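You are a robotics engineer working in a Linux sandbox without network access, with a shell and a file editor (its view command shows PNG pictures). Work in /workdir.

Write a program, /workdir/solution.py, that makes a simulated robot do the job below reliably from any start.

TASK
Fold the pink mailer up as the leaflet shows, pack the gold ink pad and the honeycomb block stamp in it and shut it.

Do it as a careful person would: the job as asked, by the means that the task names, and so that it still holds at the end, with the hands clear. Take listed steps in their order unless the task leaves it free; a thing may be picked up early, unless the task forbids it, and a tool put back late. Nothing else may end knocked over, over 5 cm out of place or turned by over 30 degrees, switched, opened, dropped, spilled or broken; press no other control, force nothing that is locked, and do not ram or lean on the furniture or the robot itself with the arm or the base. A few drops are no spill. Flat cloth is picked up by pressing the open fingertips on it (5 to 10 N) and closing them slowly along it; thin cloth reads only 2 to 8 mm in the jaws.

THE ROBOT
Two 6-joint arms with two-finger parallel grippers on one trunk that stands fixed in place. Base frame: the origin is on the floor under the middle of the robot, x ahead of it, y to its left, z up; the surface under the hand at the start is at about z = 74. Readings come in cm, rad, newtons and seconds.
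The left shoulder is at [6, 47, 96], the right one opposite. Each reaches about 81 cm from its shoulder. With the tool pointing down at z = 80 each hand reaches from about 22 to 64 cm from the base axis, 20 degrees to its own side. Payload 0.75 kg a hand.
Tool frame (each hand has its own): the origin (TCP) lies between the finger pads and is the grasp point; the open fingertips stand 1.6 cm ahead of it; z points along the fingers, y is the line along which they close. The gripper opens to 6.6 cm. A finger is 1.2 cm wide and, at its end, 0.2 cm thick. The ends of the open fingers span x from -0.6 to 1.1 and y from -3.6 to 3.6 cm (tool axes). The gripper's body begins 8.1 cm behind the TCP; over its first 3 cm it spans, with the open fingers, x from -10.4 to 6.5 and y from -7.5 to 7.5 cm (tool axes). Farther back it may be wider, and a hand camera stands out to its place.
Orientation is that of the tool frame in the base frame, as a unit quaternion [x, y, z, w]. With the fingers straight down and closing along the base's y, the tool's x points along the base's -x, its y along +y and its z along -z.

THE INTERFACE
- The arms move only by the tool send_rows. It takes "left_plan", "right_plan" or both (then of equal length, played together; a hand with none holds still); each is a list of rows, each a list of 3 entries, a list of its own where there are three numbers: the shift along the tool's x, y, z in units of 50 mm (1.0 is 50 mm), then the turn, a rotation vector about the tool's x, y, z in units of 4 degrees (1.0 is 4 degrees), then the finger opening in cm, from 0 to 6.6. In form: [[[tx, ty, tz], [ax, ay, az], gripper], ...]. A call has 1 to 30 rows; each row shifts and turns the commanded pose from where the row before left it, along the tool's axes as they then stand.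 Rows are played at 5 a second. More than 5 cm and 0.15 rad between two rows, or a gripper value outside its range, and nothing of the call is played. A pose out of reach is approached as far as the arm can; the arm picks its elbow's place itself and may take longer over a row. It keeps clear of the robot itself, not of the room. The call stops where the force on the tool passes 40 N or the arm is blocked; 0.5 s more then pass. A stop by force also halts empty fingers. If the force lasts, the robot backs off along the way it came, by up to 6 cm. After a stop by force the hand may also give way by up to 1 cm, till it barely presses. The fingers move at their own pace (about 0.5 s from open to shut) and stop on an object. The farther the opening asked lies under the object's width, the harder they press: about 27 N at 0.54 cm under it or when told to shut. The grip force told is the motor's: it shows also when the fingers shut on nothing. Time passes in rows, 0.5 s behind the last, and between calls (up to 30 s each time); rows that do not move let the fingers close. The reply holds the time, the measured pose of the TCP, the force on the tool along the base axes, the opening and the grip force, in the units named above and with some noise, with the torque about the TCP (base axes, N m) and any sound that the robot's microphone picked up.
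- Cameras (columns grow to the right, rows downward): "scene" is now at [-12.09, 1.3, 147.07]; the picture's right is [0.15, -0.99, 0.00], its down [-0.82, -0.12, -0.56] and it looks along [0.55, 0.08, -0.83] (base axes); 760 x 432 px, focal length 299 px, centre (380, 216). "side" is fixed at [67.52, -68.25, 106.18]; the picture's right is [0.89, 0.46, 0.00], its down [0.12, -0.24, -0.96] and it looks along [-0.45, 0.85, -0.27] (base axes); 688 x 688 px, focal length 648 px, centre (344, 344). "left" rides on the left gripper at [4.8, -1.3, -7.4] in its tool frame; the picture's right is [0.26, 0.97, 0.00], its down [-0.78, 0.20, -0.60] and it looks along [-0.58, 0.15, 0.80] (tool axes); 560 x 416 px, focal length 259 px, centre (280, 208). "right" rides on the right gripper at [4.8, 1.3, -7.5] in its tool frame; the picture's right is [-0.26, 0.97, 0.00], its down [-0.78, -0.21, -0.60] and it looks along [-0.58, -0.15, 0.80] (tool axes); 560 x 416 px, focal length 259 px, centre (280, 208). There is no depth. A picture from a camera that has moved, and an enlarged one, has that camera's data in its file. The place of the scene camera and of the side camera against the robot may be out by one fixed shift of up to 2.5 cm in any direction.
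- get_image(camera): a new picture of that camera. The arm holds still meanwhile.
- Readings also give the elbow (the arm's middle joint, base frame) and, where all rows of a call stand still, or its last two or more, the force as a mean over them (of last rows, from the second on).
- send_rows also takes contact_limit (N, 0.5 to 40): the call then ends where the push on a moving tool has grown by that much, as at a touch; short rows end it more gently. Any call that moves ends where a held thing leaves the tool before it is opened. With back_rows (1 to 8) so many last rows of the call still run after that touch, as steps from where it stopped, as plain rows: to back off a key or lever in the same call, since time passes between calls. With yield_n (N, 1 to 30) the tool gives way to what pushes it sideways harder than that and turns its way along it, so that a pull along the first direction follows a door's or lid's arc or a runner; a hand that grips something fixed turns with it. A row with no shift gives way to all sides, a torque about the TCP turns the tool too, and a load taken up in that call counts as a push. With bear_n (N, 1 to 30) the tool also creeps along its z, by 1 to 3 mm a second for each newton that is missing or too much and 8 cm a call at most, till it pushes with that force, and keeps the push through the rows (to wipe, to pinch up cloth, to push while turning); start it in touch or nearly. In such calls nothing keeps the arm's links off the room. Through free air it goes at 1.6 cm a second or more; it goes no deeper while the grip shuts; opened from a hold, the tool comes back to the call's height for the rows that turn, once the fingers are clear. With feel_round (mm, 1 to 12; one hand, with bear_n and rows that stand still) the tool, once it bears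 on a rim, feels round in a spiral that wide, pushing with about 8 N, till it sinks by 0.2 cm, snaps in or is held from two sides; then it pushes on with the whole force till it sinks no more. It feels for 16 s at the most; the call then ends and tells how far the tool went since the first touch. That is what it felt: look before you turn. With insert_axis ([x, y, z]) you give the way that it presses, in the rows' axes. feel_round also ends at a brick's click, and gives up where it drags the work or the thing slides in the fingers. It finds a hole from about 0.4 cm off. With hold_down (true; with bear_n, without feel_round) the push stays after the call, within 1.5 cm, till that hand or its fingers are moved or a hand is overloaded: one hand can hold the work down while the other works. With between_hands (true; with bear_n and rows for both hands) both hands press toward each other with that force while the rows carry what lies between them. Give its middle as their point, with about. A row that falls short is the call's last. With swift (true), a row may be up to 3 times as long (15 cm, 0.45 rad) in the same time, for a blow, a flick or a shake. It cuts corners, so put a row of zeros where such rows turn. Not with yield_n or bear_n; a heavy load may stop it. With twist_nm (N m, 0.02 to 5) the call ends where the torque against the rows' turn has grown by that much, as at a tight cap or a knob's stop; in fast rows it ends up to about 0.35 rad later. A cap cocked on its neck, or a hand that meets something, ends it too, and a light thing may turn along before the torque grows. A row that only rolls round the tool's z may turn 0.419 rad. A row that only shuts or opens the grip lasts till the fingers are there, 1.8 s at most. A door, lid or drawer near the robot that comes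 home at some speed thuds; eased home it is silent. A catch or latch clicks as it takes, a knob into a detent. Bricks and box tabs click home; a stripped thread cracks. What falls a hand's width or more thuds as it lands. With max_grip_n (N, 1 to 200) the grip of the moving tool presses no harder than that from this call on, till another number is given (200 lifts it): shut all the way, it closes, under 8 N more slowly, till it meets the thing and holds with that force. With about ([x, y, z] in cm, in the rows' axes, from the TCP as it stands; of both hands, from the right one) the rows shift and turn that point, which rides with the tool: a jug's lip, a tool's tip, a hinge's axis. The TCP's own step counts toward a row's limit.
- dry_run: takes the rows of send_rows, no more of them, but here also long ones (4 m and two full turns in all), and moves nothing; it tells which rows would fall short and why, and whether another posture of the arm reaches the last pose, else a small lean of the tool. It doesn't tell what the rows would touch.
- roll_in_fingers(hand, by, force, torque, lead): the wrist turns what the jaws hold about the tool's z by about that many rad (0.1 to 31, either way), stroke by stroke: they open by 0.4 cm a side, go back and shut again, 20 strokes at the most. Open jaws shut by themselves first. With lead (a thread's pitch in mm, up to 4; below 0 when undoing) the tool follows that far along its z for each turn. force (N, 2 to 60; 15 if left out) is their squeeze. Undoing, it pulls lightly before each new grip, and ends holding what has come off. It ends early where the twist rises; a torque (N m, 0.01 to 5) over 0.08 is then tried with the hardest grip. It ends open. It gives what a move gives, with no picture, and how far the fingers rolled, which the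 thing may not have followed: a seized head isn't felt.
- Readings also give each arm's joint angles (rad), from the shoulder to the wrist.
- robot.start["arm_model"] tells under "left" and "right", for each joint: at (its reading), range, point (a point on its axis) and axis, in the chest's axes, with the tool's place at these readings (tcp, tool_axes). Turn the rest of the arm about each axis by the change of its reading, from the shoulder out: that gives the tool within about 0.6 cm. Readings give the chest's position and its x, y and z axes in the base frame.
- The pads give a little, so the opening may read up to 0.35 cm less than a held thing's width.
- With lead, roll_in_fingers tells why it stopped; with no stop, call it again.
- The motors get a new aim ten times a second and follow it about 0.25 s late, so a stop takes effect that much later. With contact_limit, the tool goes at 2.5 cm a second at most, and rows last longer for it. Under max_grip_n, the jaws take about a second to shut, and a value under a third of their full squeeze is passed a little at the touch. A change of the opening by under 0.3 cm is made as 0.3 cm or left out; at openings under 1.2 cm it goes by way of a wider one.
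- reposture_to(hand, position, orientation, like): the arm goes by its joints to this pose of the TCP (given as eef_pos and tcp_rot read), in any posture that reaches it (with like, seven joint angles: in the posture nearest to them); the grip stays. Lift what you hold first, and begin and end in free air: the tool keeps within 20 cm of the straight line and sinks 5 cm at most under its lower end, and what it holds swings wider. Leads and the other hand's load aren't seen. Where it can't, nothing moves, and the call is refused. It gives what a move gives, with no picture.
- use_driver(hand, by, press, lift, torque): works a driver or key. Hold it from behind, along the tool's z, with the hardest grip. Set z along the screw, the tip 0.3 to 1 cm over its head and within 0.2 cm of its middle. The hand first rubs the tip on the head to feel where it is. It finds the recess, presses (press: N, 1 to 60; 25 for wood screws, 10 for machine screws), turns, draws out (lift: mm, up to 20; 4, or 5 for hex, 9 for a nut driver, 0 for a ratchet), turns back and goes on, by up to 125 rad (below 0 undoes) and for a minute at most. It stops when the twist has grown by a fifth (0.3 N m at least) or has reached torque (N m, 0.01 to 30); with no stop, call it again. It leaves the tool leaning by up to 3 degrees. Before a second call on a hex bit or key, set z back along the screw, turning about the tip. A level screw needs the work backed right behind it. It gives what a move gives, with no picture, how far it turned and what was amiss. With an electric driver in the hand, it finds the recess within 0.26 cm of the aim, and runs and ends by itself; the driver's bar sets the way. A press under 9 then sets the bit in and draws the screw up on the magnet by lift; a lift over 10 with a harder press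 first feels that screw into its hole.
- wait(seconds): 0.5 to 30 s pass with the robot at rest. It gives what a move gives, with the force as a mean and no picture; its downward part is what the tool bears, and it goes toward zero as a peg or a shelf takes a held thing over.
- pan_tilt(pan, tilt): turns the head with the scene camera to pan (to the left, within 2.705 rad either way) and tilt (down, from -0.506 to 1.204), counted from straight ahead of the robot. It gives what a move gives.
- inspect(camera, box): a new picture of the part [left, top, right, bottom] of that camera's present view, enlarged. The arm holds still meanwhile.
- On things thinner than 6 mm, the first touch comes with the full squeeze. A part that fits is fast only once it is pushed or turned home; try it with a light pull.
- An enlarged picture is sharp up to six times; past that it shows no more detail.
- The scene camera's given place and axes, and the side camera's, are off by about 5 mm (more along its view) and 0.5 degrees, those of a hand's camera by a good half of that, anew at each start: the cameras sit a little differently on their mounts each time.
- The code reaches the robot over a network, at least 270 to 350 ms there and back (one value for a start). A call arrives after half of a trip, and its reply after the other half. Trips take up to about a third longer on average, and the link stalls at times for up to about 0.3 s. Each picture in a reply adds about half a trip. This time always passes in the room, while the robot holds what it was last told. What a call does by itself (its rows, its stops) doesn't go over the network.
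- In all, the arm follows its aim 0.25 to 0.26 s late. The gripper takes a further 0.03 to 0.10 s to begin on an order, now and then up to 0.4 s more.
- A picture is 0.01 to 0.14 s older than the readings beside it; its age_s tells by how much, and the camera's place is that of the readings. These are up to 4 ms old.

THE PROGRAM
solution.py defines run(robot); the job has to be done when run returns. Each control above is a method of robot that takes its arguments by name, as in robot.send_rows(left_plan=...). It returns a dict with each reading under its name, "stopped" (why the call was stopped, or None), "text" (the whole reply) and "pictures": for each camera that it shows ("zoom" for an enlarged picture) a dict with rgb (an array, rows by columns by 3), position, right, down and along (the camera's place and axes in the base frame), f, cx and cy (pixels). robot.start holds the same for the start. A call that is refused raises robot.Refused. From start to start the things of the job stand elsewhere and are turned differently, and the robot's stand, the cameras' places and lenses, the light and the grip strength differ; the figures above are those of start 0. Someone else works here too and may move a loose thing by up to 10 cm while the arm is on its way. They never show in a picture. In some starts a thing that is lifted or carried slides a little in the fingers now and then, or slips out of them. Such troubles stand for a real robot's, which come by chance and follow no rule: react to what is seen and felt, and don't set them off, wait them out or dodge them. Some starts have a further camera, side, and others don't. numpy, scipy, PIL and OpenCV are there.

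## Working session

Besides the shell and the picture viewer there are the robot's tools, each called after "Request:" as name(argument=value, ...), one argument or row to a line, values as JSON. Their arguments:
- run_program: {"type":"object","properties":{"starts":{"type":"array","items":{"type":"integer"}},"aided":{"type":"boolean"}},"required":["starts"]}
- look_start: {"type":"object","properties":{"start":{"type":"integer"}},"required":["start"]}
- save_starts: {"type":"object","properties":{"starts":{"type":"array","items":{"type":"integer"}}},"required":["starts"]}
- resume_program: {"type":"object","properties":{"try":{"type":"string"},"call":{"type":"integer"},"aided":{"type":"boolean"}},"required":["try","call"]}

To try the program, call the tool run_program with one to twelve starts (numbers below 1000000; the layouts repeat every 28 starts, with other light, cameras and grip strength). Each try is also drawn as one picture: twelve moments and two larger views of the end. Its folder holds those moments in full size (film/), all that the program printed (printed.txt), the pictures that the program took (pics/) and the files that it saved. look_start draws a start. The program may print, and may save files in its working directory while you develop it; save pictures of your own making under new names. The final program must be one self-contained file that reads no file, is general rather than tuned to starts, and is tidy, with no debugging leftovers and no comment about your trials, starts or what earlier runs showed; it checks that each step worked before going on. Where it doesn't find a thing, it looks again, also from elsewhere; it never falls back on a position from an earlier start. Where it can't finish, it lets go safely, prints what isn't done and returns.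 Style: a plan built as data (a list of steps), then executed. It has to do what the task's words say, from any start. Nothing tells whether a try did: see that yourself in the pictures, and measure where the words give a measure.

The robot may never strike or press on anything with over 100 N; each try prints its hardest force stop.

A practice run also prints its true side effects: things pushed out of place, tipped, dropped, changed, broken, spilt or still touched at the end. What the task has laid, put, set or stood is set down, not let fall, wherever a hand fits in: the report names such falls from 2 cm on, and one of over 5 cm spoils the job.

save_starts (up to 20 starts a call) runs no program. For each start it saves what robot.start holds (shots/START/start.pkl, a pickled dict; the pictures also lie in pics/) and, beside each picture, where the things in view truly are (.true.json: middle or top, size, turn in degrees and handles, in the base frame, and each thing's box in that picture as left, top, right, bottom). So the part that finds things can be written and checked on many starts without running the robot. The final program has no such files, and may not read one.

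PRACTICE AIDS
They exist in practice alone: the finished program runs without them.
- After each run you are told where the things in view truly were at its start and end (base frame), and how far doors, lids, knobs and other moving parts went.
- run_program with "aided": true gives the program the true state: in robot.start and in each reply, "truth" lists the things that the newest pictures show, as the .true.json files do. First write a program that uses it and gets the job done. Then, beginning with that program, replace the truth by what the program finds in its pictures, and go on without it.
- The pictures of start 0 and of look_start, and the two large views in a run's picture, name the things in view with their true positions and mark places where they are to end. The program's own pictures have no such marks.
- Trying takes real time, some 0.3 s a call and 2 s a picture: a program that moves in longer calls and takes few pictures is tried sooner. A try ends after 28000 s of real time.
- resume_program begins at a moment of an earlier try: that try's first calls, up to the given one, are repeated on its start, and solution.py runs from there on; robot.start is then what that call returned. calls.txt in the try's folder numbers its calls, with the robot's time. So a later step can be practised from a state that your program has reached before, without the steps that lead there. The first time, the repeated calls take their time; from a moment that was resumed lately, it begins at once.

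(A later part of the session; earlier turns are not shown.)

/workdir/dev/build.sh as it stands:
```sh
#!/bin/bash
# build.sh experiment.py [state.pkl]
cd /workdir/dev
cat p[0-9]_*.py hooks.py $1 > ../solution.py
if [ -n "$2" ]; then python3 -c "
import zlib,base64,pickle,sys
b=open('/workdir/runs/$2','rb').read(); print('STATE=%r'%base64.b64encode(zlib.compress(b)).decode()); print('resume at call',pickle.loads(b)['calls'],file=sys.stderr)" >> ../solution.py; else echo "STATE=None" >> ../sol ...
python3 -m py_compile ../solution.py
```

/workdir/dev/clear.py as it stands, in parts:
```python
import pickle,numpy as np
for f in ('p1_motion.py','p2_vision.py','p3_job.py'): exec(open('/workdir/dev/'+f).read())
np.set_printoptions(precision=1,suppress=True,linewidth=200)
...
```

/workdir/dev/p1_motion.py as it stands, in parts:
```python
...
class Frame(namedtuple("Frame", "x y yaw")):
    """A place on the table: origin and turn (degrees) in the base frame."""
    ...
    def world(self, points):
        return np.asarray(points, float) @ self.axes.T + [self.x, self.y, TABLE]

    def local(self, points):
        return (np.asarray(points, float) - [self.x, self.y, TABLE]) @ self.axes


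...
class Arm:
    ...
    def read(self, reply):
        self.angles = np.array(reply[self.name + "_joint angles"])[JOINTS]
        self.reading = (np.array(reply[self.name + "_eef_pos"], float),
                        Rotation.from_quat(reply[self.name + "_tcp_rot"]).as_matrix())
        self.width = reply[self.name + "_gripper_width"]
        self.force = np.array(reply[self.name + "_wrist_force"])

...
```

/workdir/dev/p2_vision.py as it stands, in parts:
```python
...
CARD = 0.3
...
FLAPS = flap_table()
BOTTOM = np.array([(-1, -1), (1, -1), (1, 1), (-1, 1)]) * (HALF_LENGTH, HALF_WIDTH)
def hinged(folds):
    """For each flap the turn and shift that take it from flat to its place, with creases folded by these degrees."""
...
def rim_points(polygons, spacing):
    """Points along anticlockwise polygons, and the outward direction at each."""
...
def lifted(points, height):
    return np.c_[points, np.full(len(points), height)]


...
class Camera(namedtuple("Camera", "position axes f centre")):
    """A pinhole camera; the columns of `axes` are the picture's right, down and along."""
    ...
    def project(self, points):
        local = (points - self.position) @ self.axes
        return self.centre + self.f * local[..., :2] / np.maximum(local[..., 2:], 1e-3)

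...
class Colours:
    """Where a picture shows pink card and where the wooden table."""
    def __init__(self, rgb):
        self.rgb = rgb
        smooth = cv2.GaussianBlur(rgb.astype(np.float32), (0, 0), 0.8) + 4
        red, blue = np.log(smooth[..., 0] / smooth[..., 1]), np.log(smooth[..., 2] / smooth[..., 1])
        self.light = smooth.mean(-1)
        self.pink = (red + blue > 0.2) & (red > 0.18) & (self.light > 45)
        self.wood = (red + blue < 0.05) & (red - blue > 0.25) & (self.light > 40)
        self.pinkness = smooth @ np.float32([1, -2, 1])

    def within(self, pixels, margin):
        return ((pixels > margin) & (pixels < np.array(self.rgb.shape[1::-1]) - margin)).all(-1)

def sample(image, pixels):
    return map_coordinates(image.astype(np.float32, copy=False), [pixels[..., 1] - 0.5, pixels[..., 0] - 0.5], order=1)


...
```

View /workdir/dev/m1.png

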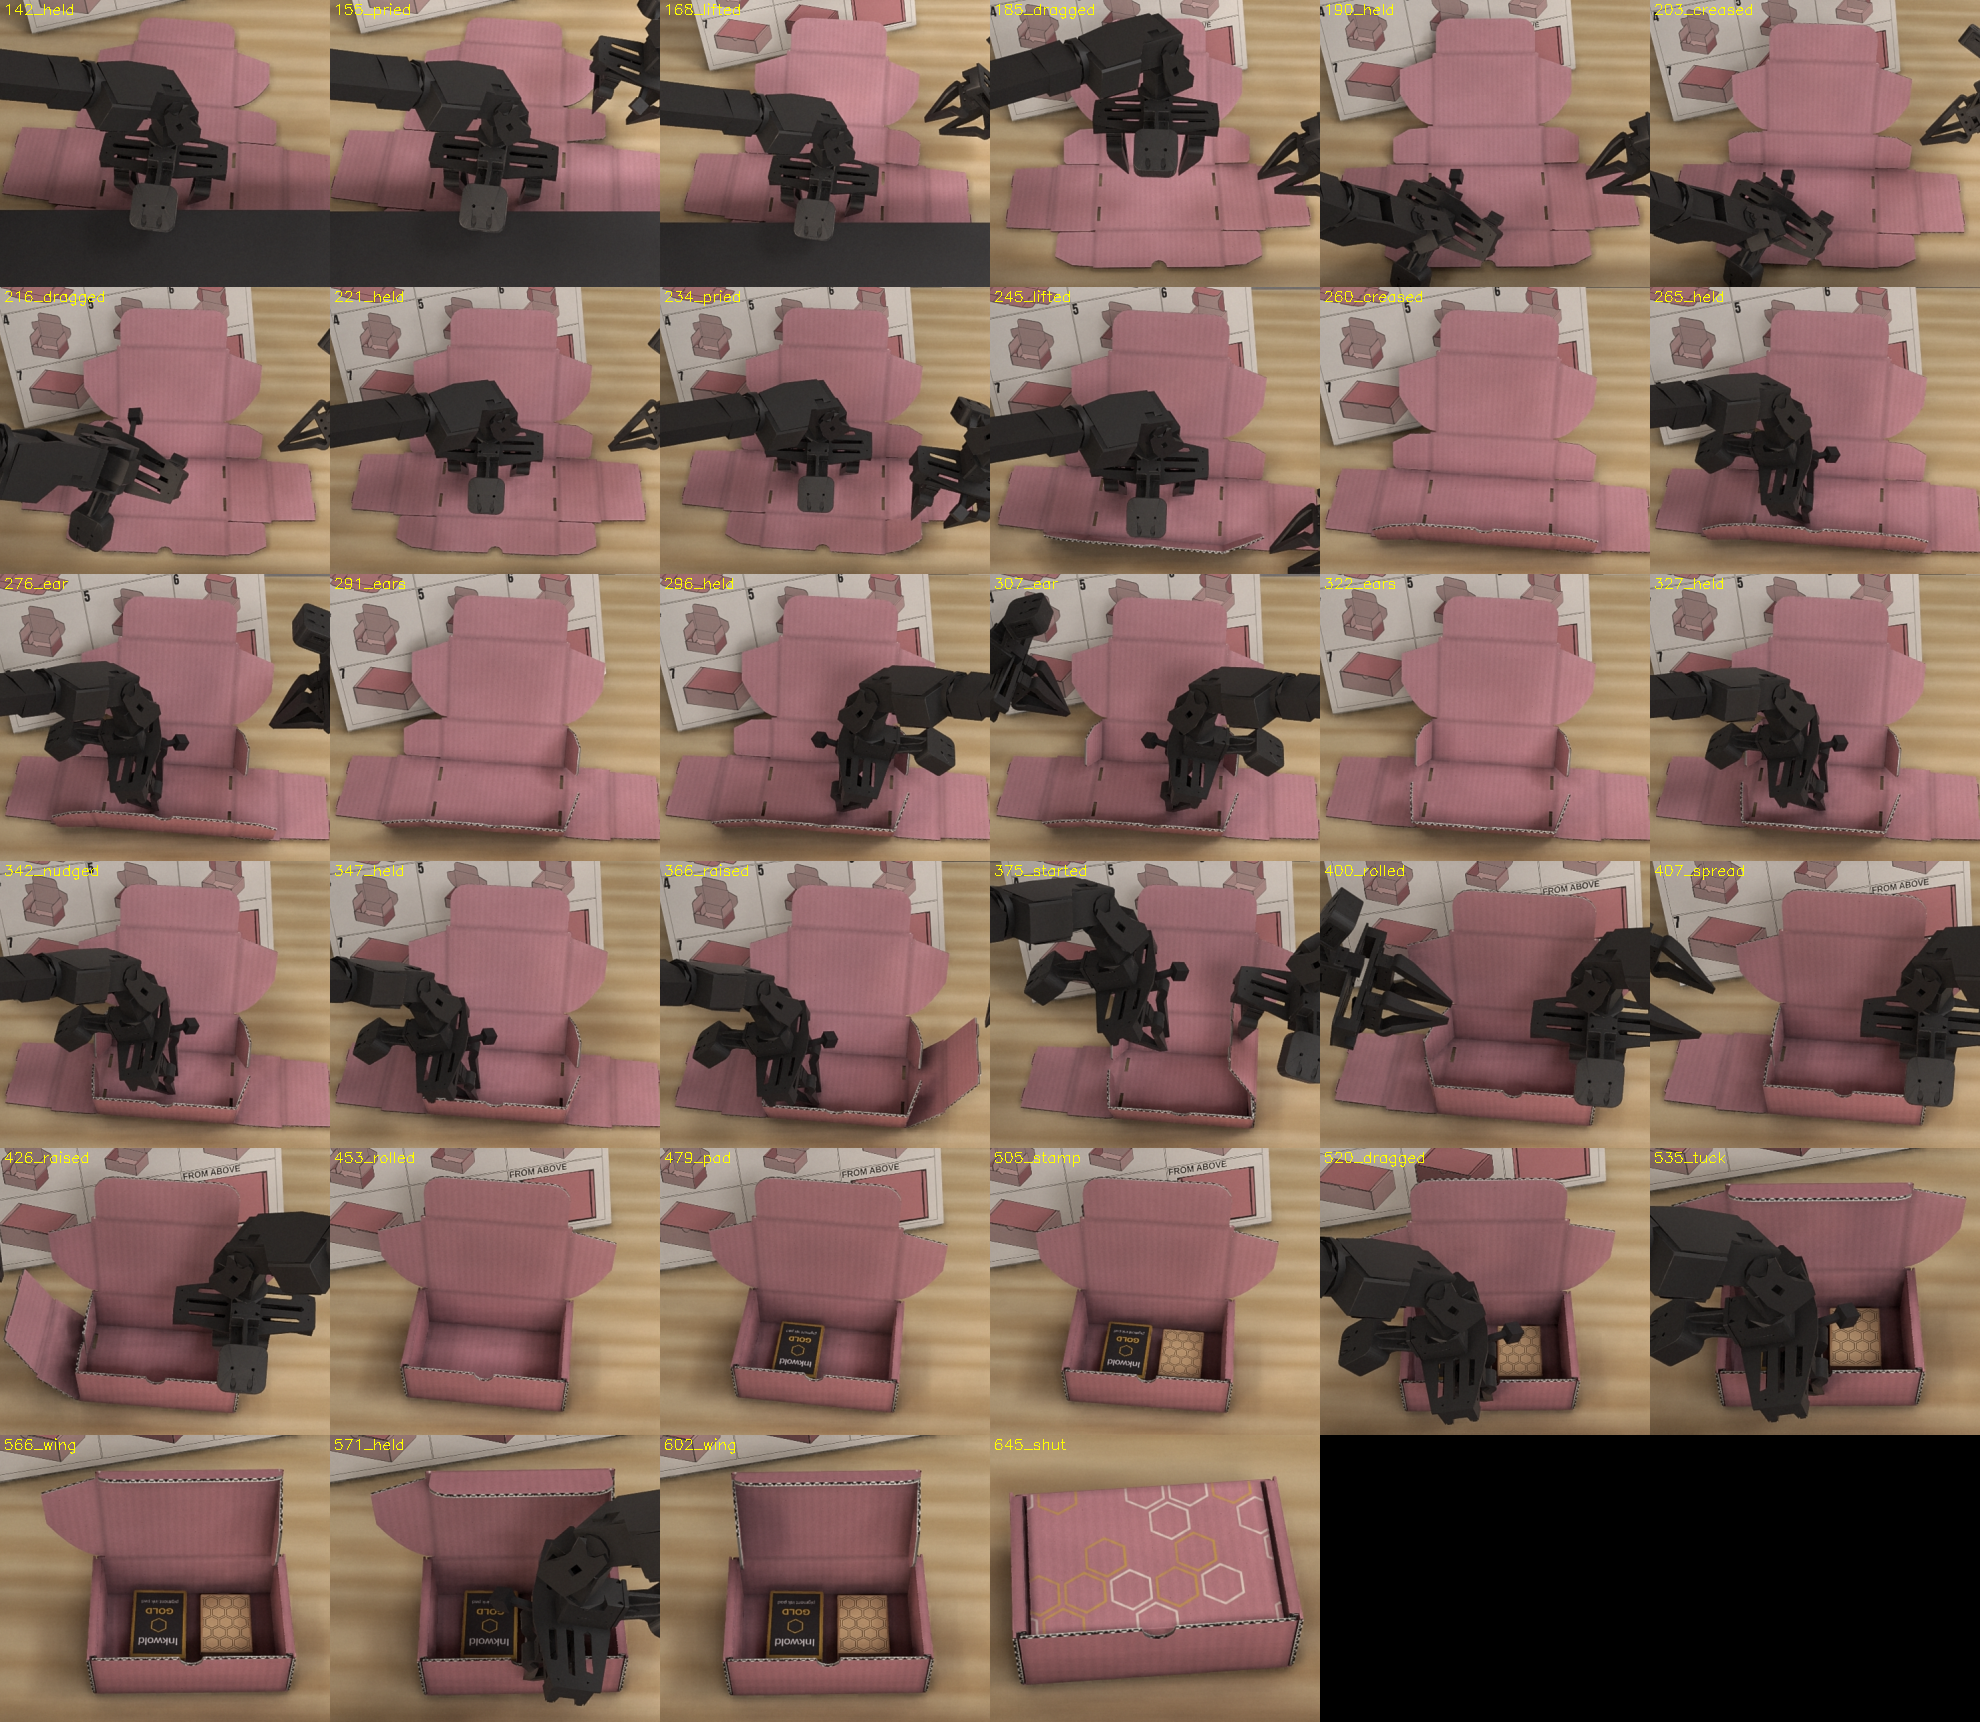

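```bash
cd /workdir/dev; cat > p2b_shape.py <<'E'


# ---------------------------------------------------------------- the folded mailer in a picture

PANELS = [None] + list(FLAPS)
GRID = 0.05                       # cell size of the map of the flat blank
GRID_CORNER = np.array([-25.0, -15.0])


def panel_tables():
    """A map of the flat blank with each panel's number, and points along the panels' rims."""
    numbers = np.full((1000, 1000), 255, np.uint8)
    rims = []
    for number, name in enumerate(PANELS):
        polygon = FLAPS[name][3] if name else BOTTOM
        if cv2.contourArea(np.float32(polygon), True) < 0:
            polygon = polygon[::-1]
        cv2.fillPoly(numbers, [np.int32(np.round((polygon - GRID_CORNER) / GRID))[:, ::-1]], number)
        points, outward = rim_points([polygon], 0.6)
        cut = np.ones(len(points), bool)
        for flap, (parent, point, direction, _) in FLAPS.items():
            if name in (flap, parent):
                cut &= np.abs((points - point) @ direction[::-1]) > 0.01
        rims.append((np.full(len(points), number), lifted(points, CARD / 2), lifted(outward, 0), cut))
    return (numbers, *map(np.concatenate, zip(*rims)))


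PANEL_MAP, EDGE_PANEL, EDGE_POINT, EDGE_OUTWARD, EDGE_CUT = panel_tables()

# The panels' rims that a camera should see: points of the outline against the room with the way out across it in
# the picture, and points of cut edges that show in front of other panels; all with weights.
Edges = namedtuple("Edges", "outline across outline_weight cuts cut_weight")


def visible_edges(camera, frame, folds, reach):
    """The edges of a mailer with these folds; `reach` is how many pixels to either side have to be clear."""
    axes, shifts = map(np.array, zip(*hinged(folds).values()))
    eye, view = frame.local(camera.position), frame.axes.T @ camera.axes
    eyes = np.einsum("pij,pi->pj", axes, eye - shifts).astype(np.float32)

    def depths(rays):
        """How far along each ray each panel is met (infinite where it is not)."""
        rays = np.float32(rays) @ np.float32(axes)
        far = (CARD / 2 - eyes[:, 2:]) / (rays[..., 2] + 1e-9)
        cells = np.clip((eyes[:, None, :2] + far[..., None] * rays[..., :2] - GRID_CORNER) / GRID, 0, 999).astype(int)
        return np.where(PANEL_MAP[cells[..., 0], cells[..., 1]] == np.arange(len(PANELS))[:, None], far, np.inf)

    turns = axes[EDGE_PANEL]
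    points = np.einsum("nij,nj->ni", turns, EDGE_POINT) + shifts[EDGE_PANEL]
    outward, normal = np.einsum("nij,nj->ni", turns, EDGE_OUTWARD), turns[:, :, 2]
    rays = points - eye
    distance = np.linalg.norm(rays, axis=1)
    rays /= distance[:, None]
    seen = depths(rays).min(0) > distance - 0.6
    points, outward, normal, rays, cut = (values[seen] for values in (points, outward, normal, rays, EDGE_CUT))
    across = np.cross(np.cross(normal, outward), rays)
    length = np.linalg.norm(across, axis=1)
    across *= (np.sign((across * outward).sum(1)) / (length + 1e-9))[:, None]
    step = across * max(reach / camera.f, 0.003)
    inner, outer = (np.isfinite(depths(rays + way * step)).any(0) for way in (-1, 1))
    face = points - np.sign((normal * rays).sum(1))[:, None] * normal * CARD / 2
    facing = -(outward * rays).sum(1)
    on_outline, on_card = inner & ~outer, inner & outer & cut & (facing > 0.25)
    return Edges(face[on_outline], (across @ view[:, :2])[on_outline], length[on_outline],
                 points[on_card], (length * np.minimum(2 * facing, 1))[on_card])


class Shape:
    """Fits the mailer's place and folds to a scene picture."""

    def __init__(self, colours, camera):
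        self.camera = camera
        self.scale = camera.f / 900                 # pixels to a millimetre at the mailer, about
        self.votes = np.float32(colours.pink) - (~colours.pink & (colours.light > 0.55 * colours.table_light))
        size = 2 * int(3 * self.scale) + 3
        tint = np.clip(colours.tint / 0.3, 0, 1)
        closed = cv2.morphologyEx(tint, cv2.MORPH_CLOSE, cv2.getStructuringElement(cv2.MORPH_ELLIPSE, (size, size)))
        dashes = cv2.GaussianBlur(np.clip((closed - tint) * 2.5 - 0.3, 0, 1), (0, 0), 1.2 * self.scale)
        self.dashes = (3 * dashes - 1) * cv2.GaussianBlur(np.float32(closed > 0.6), (0, 0), 2)
        self.blurred = {}

    def agreement(self, edges, frame, blur):
        """How well edges at a place agree with the picture, blurred by so many millimetres."""
        reach = blur * self.scale
        if blur not in self.blurred:
            self.blurred[blur] = cv2.GaussianBlur(self.votes, (0, 0), reach)
        pixels = self.camera.project(frame.world(edges.outline))
        inside, outside = (sample(self.blurred[blur], pixels + way * reach * edges.across) for way in (-1, 1))
        total = np.minimum(inside, -outside) @ edges.outline_weight
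        if blur < 4:
            total += 0.7 * sample(self.dashes, self.camera.project(frame.world(edges.cuts))) @ edges.cut_weight
        return total

    def score(self, frame, folds, blur):
        return self.agreement(visible_edges(self.camera, frame, folds, blur * self.scale), frame, blur)

    def place(self, frame, folds, blurs):
        """The best place near a given one."""
        for blur in blurs:
            edges = visible_edges(self.camera, frame, folds, blur * self.scale)
            simplex = frame + np.vstack([np.zeros(3), np.diag([0.1, 0.1, 0.4])]) * blur
            frame = Frame(*minimize(lambda place: -self.agreement(edges, Frame(*place), blur), frame, method="Nelder-Mead",
                                    options={"initial_simplex": simplex, "xatol": 0.02, "fatol": 0.1}).x)
        return frame

    def best(self, frame, folds, choices, blur, doubt=np.inf):
        """The best of several changes to the folds; with a doubt (degrees), large changes count against."""
        def merit(choice):
            return (self.score(frame, {**folds, **choice}, blur)
                    - sum((angle - folds[name]) ** 2 for name, angle in choice.items()) / doubt ** 2)

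        return {**folds, **max(choices, key=merit)}

    def fit(self, frame, folds, unknown, loose):
        """The place, the folds and the quality of the fit. Unknown folds may have any angle, loose ones a near one."""
        frame = self.place(frame, folds, (10, 5))
        for blur in (3, 1.5):
            for name in unknown:
                folds = self.best(frame, folds, fold_choices(name), 3)
            for name in loose:
                folds = self.best(frame, folds, [{name: folds[name] + blur * step} for step in range(-4, 5)], blur, 6)
            frame = self.place(frame, folds, (blur,))
        edges = visible_edges(self.camera, frame, folds, 2 * self.scale)
        return frame, folds, self.agreement(edges, frame, 2) / (edges.outline_weight.sum() + 1)


def fold_choices(name):
    """The angles that a flap may rest at; an outer wall stands for its whole side."""
    if name[0] == "outer":
        return [{name: outer, ("top", name[1]): top, ("inner", name[1]): inner} for outer in range(0, 91, 6)
                for top, inner in ((0, 0), (15, 3), (30, 15), (45, 45), (55, 55))] + [locked_side(name[1])]
    return [{name: angle} for angle in range(0, 115, 3)]


def locked_side(side):
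    return {("outer", side): 90, ("top", side): 81, ("inner", side): 99}
E
python3 - <<'E'
s=open('/workdir/dev/p2_vision.py').read()
s=s.replace("        self.pinkness = smooth @ np.float32([1, -2, 1])\n","        self.pinkness = smooth @ np.float32([1, -2, 1])\n        self.tint = red + blue\n        self.table_light = np.median(self.light[self.wood]) if self.wood.any() else 120\n")
open('/workdir/dev/p2_vision.py','w').write(s)
E
sed -i 's/cat p\[0-9\]_\*.py/cat p1_motion.py p2_vision.py p2b_shape.py p3_job.py/' build.sh; sed -i "s/'p2_vision.py',/'p2_vision.py','p2b_shape.py',/" clear.py
cat > v1.py <<'E'
import pickle,glob,sys,time
for f in ('p1_motion.py','p2_vision.py','p2b_shape.py'): exec(open('/workdir/dev/'+f).read())
def load(f):
    d=pickle.load(open(f,'rb')); return d,Colours(cv2.imdecode(d['jpg'],1)),Camera(*d['cam'])
def draw(col,cam,fr,folds,k=2):
    im=cv2.resize(col.rgb,None,fx=k,fy=k,interpolation=cv2.INTER_CUBIC); e=visible_edges(cam,fr,folds,2)
    for P,c in ((e.outline,(0,255,0)),(e.cuts,(0,0,255))):
        for p in cam.project(fr.world(P)): cv2.circle(im,(int(p[0]*k),int(p[1]*k)),1,c,-1)
    return im
if __name__=='__main__':
    rows=[]
    for n in sys.argv[1:]:
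        d,col,cam=load(glob.glob('/workdir/runs/054_start3/ob_%s*'%n)[0]); S=Shape(col,cam); t=time.time(); sc=S.score(Frame(*d['frame']),d['folds'],2); t=time.time(); sc=S.score(Frame(*d['frame']),d['folds'],2); print(sc,time.time()-t,S.scale,len(EDGE_POINT))
        g=lambda a:cv2.cvtColor(np.uint8(np.clip(a*100+110,0,255)),cv2.COLOR_GRAY2RGB)[:,130:630]
        rows.append(np.hstack([draw(col,cam,Frame(*d['frame']),d['folds'])[:,260:1260],np.vstack([g(S.votes),g(S.dashes)])]))
    cv2.imwrite('m1.png',np.vstack(rows)[...,::-1])
E
python3 v1.py 342 566
```

```text
64.79284241958567 0.003243684768676758 1.0631111111111111 888
41.995302662293 0.0029599666595458984 1.421888888888889 888
```

View /workdir/dev/m1.png

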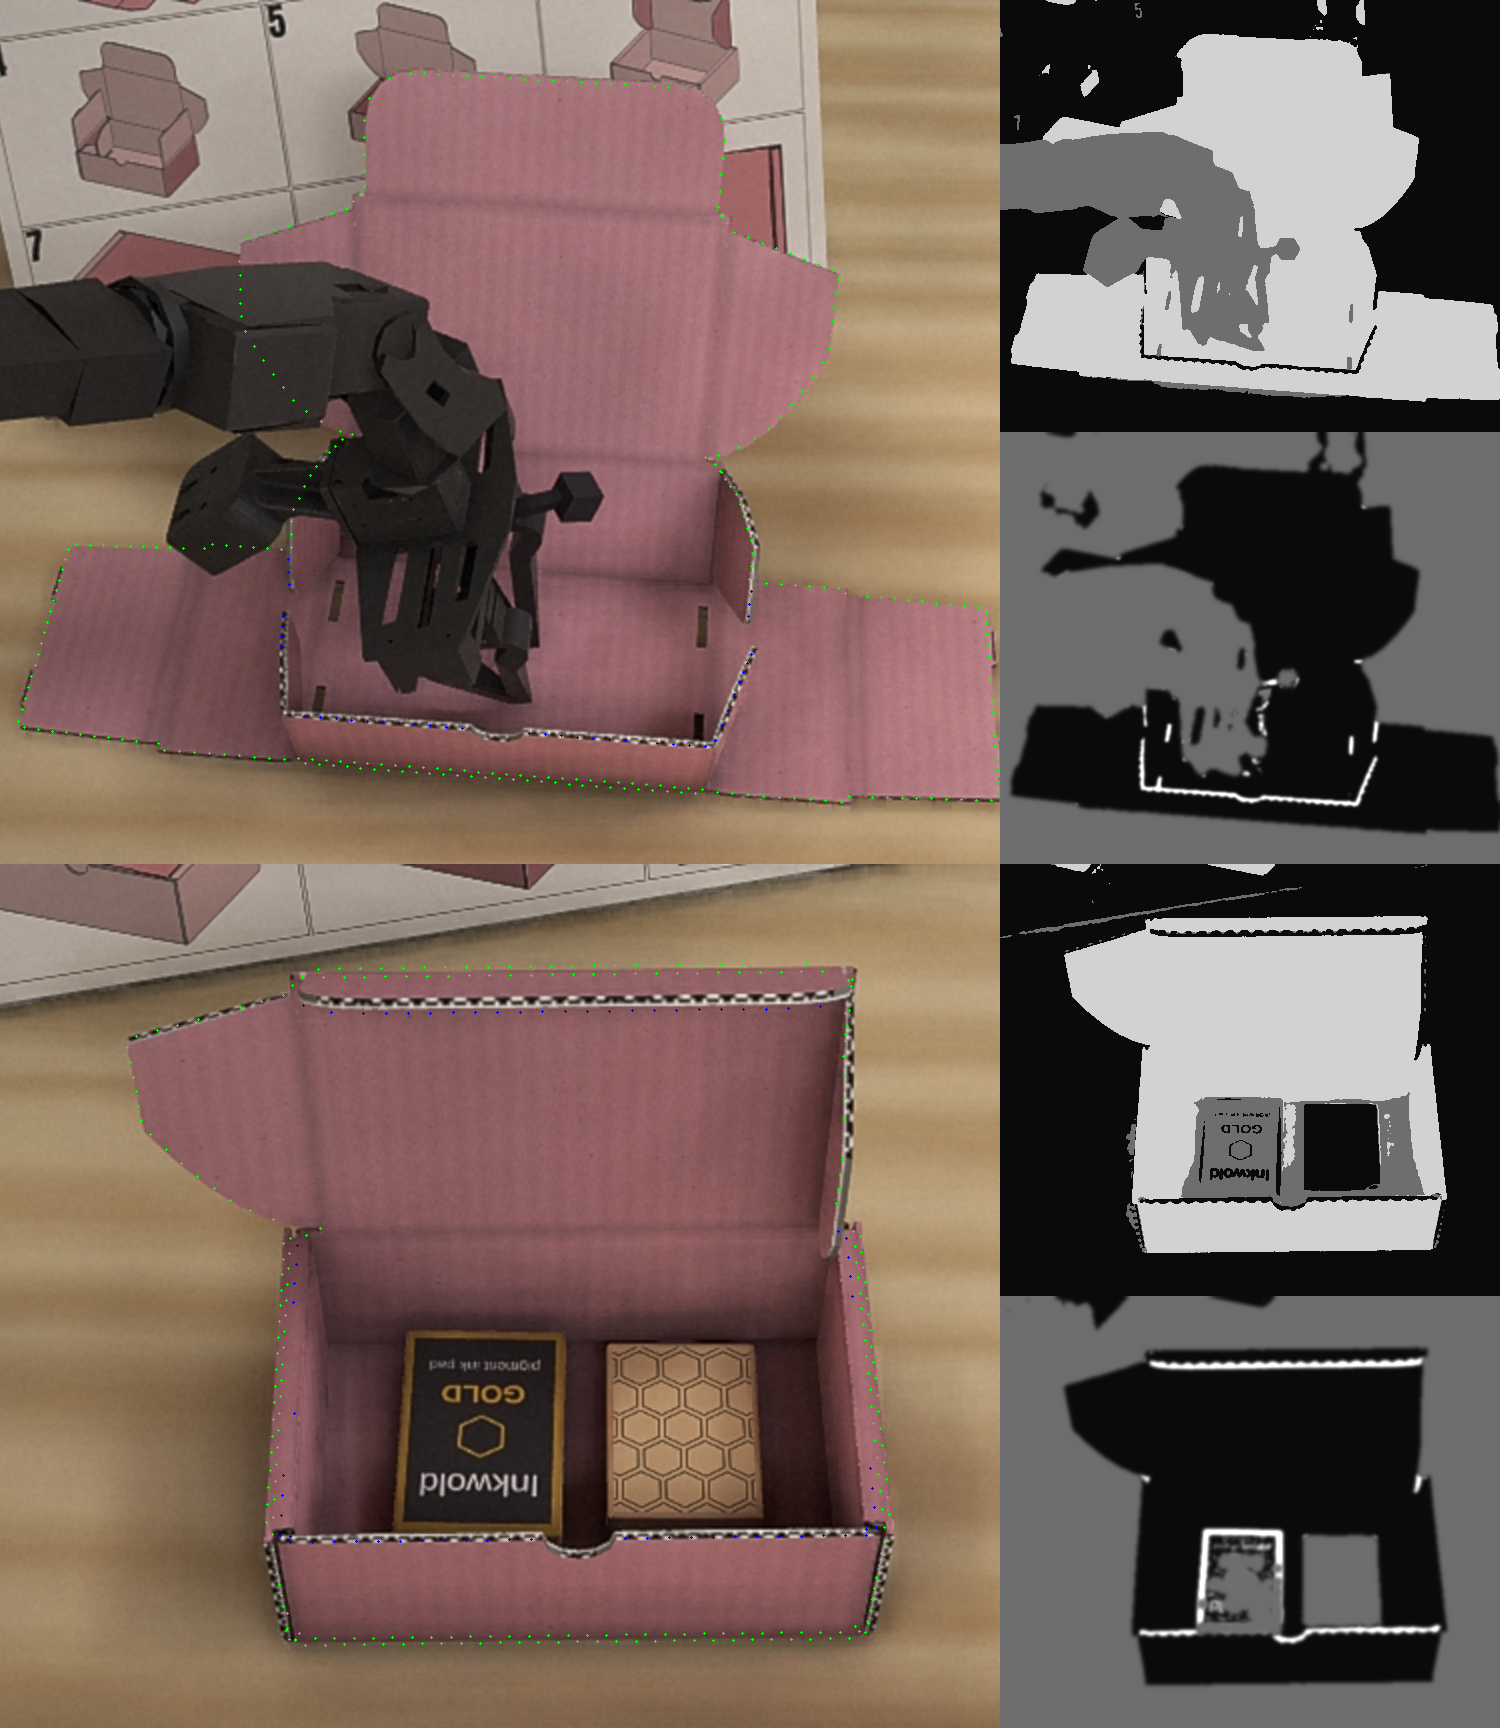

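```bash
cd /workdir/dev; python3 - <<'E'
s=open('p2b_shape.py').read()
def cut(s,a,b,new):
    i=s.index(a); k=s.index(b,i) if b else len(s); return s[:i]+new+s[k:]
s=s.replace("distance - 0.6","distance - 0.12")
s=cut(s,"    face = points - np.sign","class Shape",'''    surface = np.where(cut[:, None], -np.sign((normal * rays).sum(1))[:, None] * normal, across) * CARD / 2
    facing = -(outward * rays).sum(1)
    on_outline, dashed = inner & ~outer, cut & (facing > 0.3) & (points[:, 2] > 0.5)
    return Edges((points + surface)[on_outline], (across @ view[:, :2])[on_outline],
                 (length * np.where(cut, 1, 0.5))[on_outline], points[dashed], (length * np.minimum(1.5 * facing, 1))[dashed])


''')
s=cut(s,"        size = 2 * int(3","        self.blurred = {}",'''        size = 2 * int(2.5 * self.scale) + 3
        green = np.log(colours.rgb[..., 1:].min(-1).astype(np.float32) + 20)
        lines = cv2.morphologyEx(green, cv2.MORPH_TOPHAT, cv2.getStructuringElement(cv2.MORPH_ELLIPSE, (size, size)))
        dashes = cv2.GaussianBlur(np.clip(lines * 4 - 0.4, 0, 1), (0, 0), 1.5 * self.scale)
        self.dashes = (np.minimum(5 * dashes, 2) - 1) * cv2.GaussianBlur(np.abs(self.votes), (0, 0), 3 * self.scale)
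''')
open('p2b_shape.py','w').write(s)
s=open('p2_vision.py').read()
s=s.replace("        self.tint = red + blue\n","")
open('p2_vision.py','w').write(s)
E
cat > v2.py <<'E'
exec(open('v1.py').read().split("if __name__")[0])
N=lambda k:k if isinstance(k,str) else 'LR'[k[1]>0]+k[0].replace('back ','b').replace('front ','f')
rng=np.random.default_rng(0); E=[]
for run in sys.argv[1:]:
    prev=None
    for f in sorted(glob.glob('/workdir/runs/%s/ob_*.pkl'%run)):
        d,col,cam=load(f); T=d['folds']; fr=Frame(*d['frame'])
        if prev is None: prev=dict(T)
        unknown=[k for k in FLAPS if k[0] not in('top','inner') and (abs(T[k]-prev[k])>10 or k[0]=='outer' and abs(T['top',k[1]]-prev['top',k[1]])>10)]
        folds=dict(prev); loose=[k for k in FLAPS if k[0] not in('top','inner') and (k in ('back','front','lid') or k[0]=='wing' or abs(T[k])>5)]
        t=time.time(); S=Shape(col,cam); g,fo,q=S.fit(Frame(*(fr+rng.normal(size=3)*[.7,.7,2.5])),folds,unknown,loose)
        e=np.subtract(g,fr); E.append(e)
        print(f.split('ob_')[1][:-4],'q%.2f %.1fs'%(q,time.time()-t),np.round(e,2),'?'+','.join(map(N,unknown)),' '.join('%s%s %d/%d'%(N(k),'' if k in d['fresh'] else '?',fo[k],T[k]) for k in FLAPS if abs(fo[k]-T[k])>3.5))
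        prev={k:(T[k] if k in d['fresh'] else fo[k]) for k in FLAPS}
print(np.mean(E,0),np.std(E,0))
E
python3 v1.py 342 566; python3 v2.py 054_start3
```

```text
72.8751453315129 0.0036880970001220703 1.0631111111111111 888
59.46404918313148 0.003269195556640625 1.421888888888889 888
185_dragged q0.26 0.4s [ 0.   -0.02  0.31] ? Rbear 13/19
190_held q0.19 0.4s [-0.08 -0.05  0.14] ? Rbear 15/19
203_creased q0.22 0.8s [-0.13 -0.03  0.39] ?back,Rbear lid? 0/-8 Lwing? 4/0 Rwing 4/-7
216_dragged q0.26 0.3s [-0.08 -0.04  0.01] ? Lwing? 12/0 Rwing -3/-7
221_held q0.34 0.5s [-0.09 -0.04  0.01] ?Lwing Lwing? 15/0 Rwing -1/-7
234_pried q0.27 0.6s [-0.07 -0.01  0.33] ?Lwing,Rfear Lwing? 15/0 Rwing? 0/-7
245_lifted q0.37 0.8s [-0.13  0.02  0.15] ?front,Lwing Lwing? 15/0 Rwing? 7/-7
260_creased q0.15 1.3s [ 0.03 -0.09  0.32] ?front,Lwing,Rfear,Rwing front? 51/74 Lfear 0/-5 Lwing 18/0 Rwing 12/-7
265_held q0.31 0.6s [-0.05 -0.07  0.19] ?front Lwing 9/0 Rwing? -1/-7
276_ear q0.34 0.7s [-0.04 -0.03  0.22] ?Rbear 
291_ears q0.31 0.9s [-0.03  0.    0.13] ?front,Rfear 
296_held q0.25 0.4s [-0.02 -0.02  0.17] ? 
307_ear q0.24 0.8s [-0.09 -0.04  0.32] ?Lbear Lwing 6/0
322_ears q0.34 0.7s [-0.08 -0.05  0.24] ?Lfear Lwing? 6/0
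327_held q0.33 0.5s [-0.07 -0.03  0.31] ? Lwing 9/0
342_nudged q0.42 0.8s [-0.08 -0.03  0.18] ?front lid -4/0 Lwing? 9/0 Rwing -1/-8
347_held q0.37 0.5s [-0.05 -0.03  0.16] ? Lfear 88/81 Lwing? 15/0 Rwing 0/-8
366_raised q0.32 1.3s [0.01 0.02 0.15] ?Lwing,Router Lwing? 21/0 Rwing? 3/-8
375_started q0.30 2.1s [-0.01 -0.09  0.45] ?Lwing,Rbear,Rfear,Rwing,Router Lwing 111/0 Rbear 91/95 Rfear 106/96 Rwing 15/-8 Rtop 81/23 Rinner 99/7
400_rolled q0.27 1.8s [ 0.11 -0.03  0.41] ?back,front,Lbear,Lfear,Router Lwing 4/0 Rbear 95/89 Rfear 96/89 Rwing -3/-8 Rtop 55/80 Rinner 55/99
407_spread q0.43 1.0s [ 0.07 -0.08  0.42] ?Lbear,Lfear Lbear? 87/164
426_raised q0.38 1.0s [0.06 0.02 0.48] ?Louter Louter? 45/90 Rfear 83/89 Rwing -3/-8
453_rolled q0.53 1.1s [0.05 0.03 0.19] ?Louter Rfear 83/89 Rwing -3/-8
479_pad q0.52 0.6s [0.05 0.02 0.1 ] ? Lwing 5/0 Rfear 83/89 Rwing -2/-8
505_stamp q0.48 0.7s [-0.05  0.06 -0.32] ? Lwing 5/0
520_dragged q0.32 0.7s [-0.16  0.04  0.21] ? Lwing? 6/0
535_tuck q0.52 0.9s [ 0.22  0.03 -0.01] ?tuck tuck? 57/114
566_wing q0.78 0.9s [0.15 0.03 0.01] ?Rwing tuck? 52/58
571_held q0.60 0.8s [ 0.11 -0.02  0.02] ?tuck 
602_wing q0.82 1.1s [ 0.13 -0.1   0.08] ?tuck,Lwing 
645_shut q0.60 1.0s [ 0.07  0.05 -0.05] ?lid,tuck lid? 51/91 tuck? 57/88
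[-0.00727066 -0.01854013  0.18375833] [0.09031325 0.04044311 0.16863455]
```

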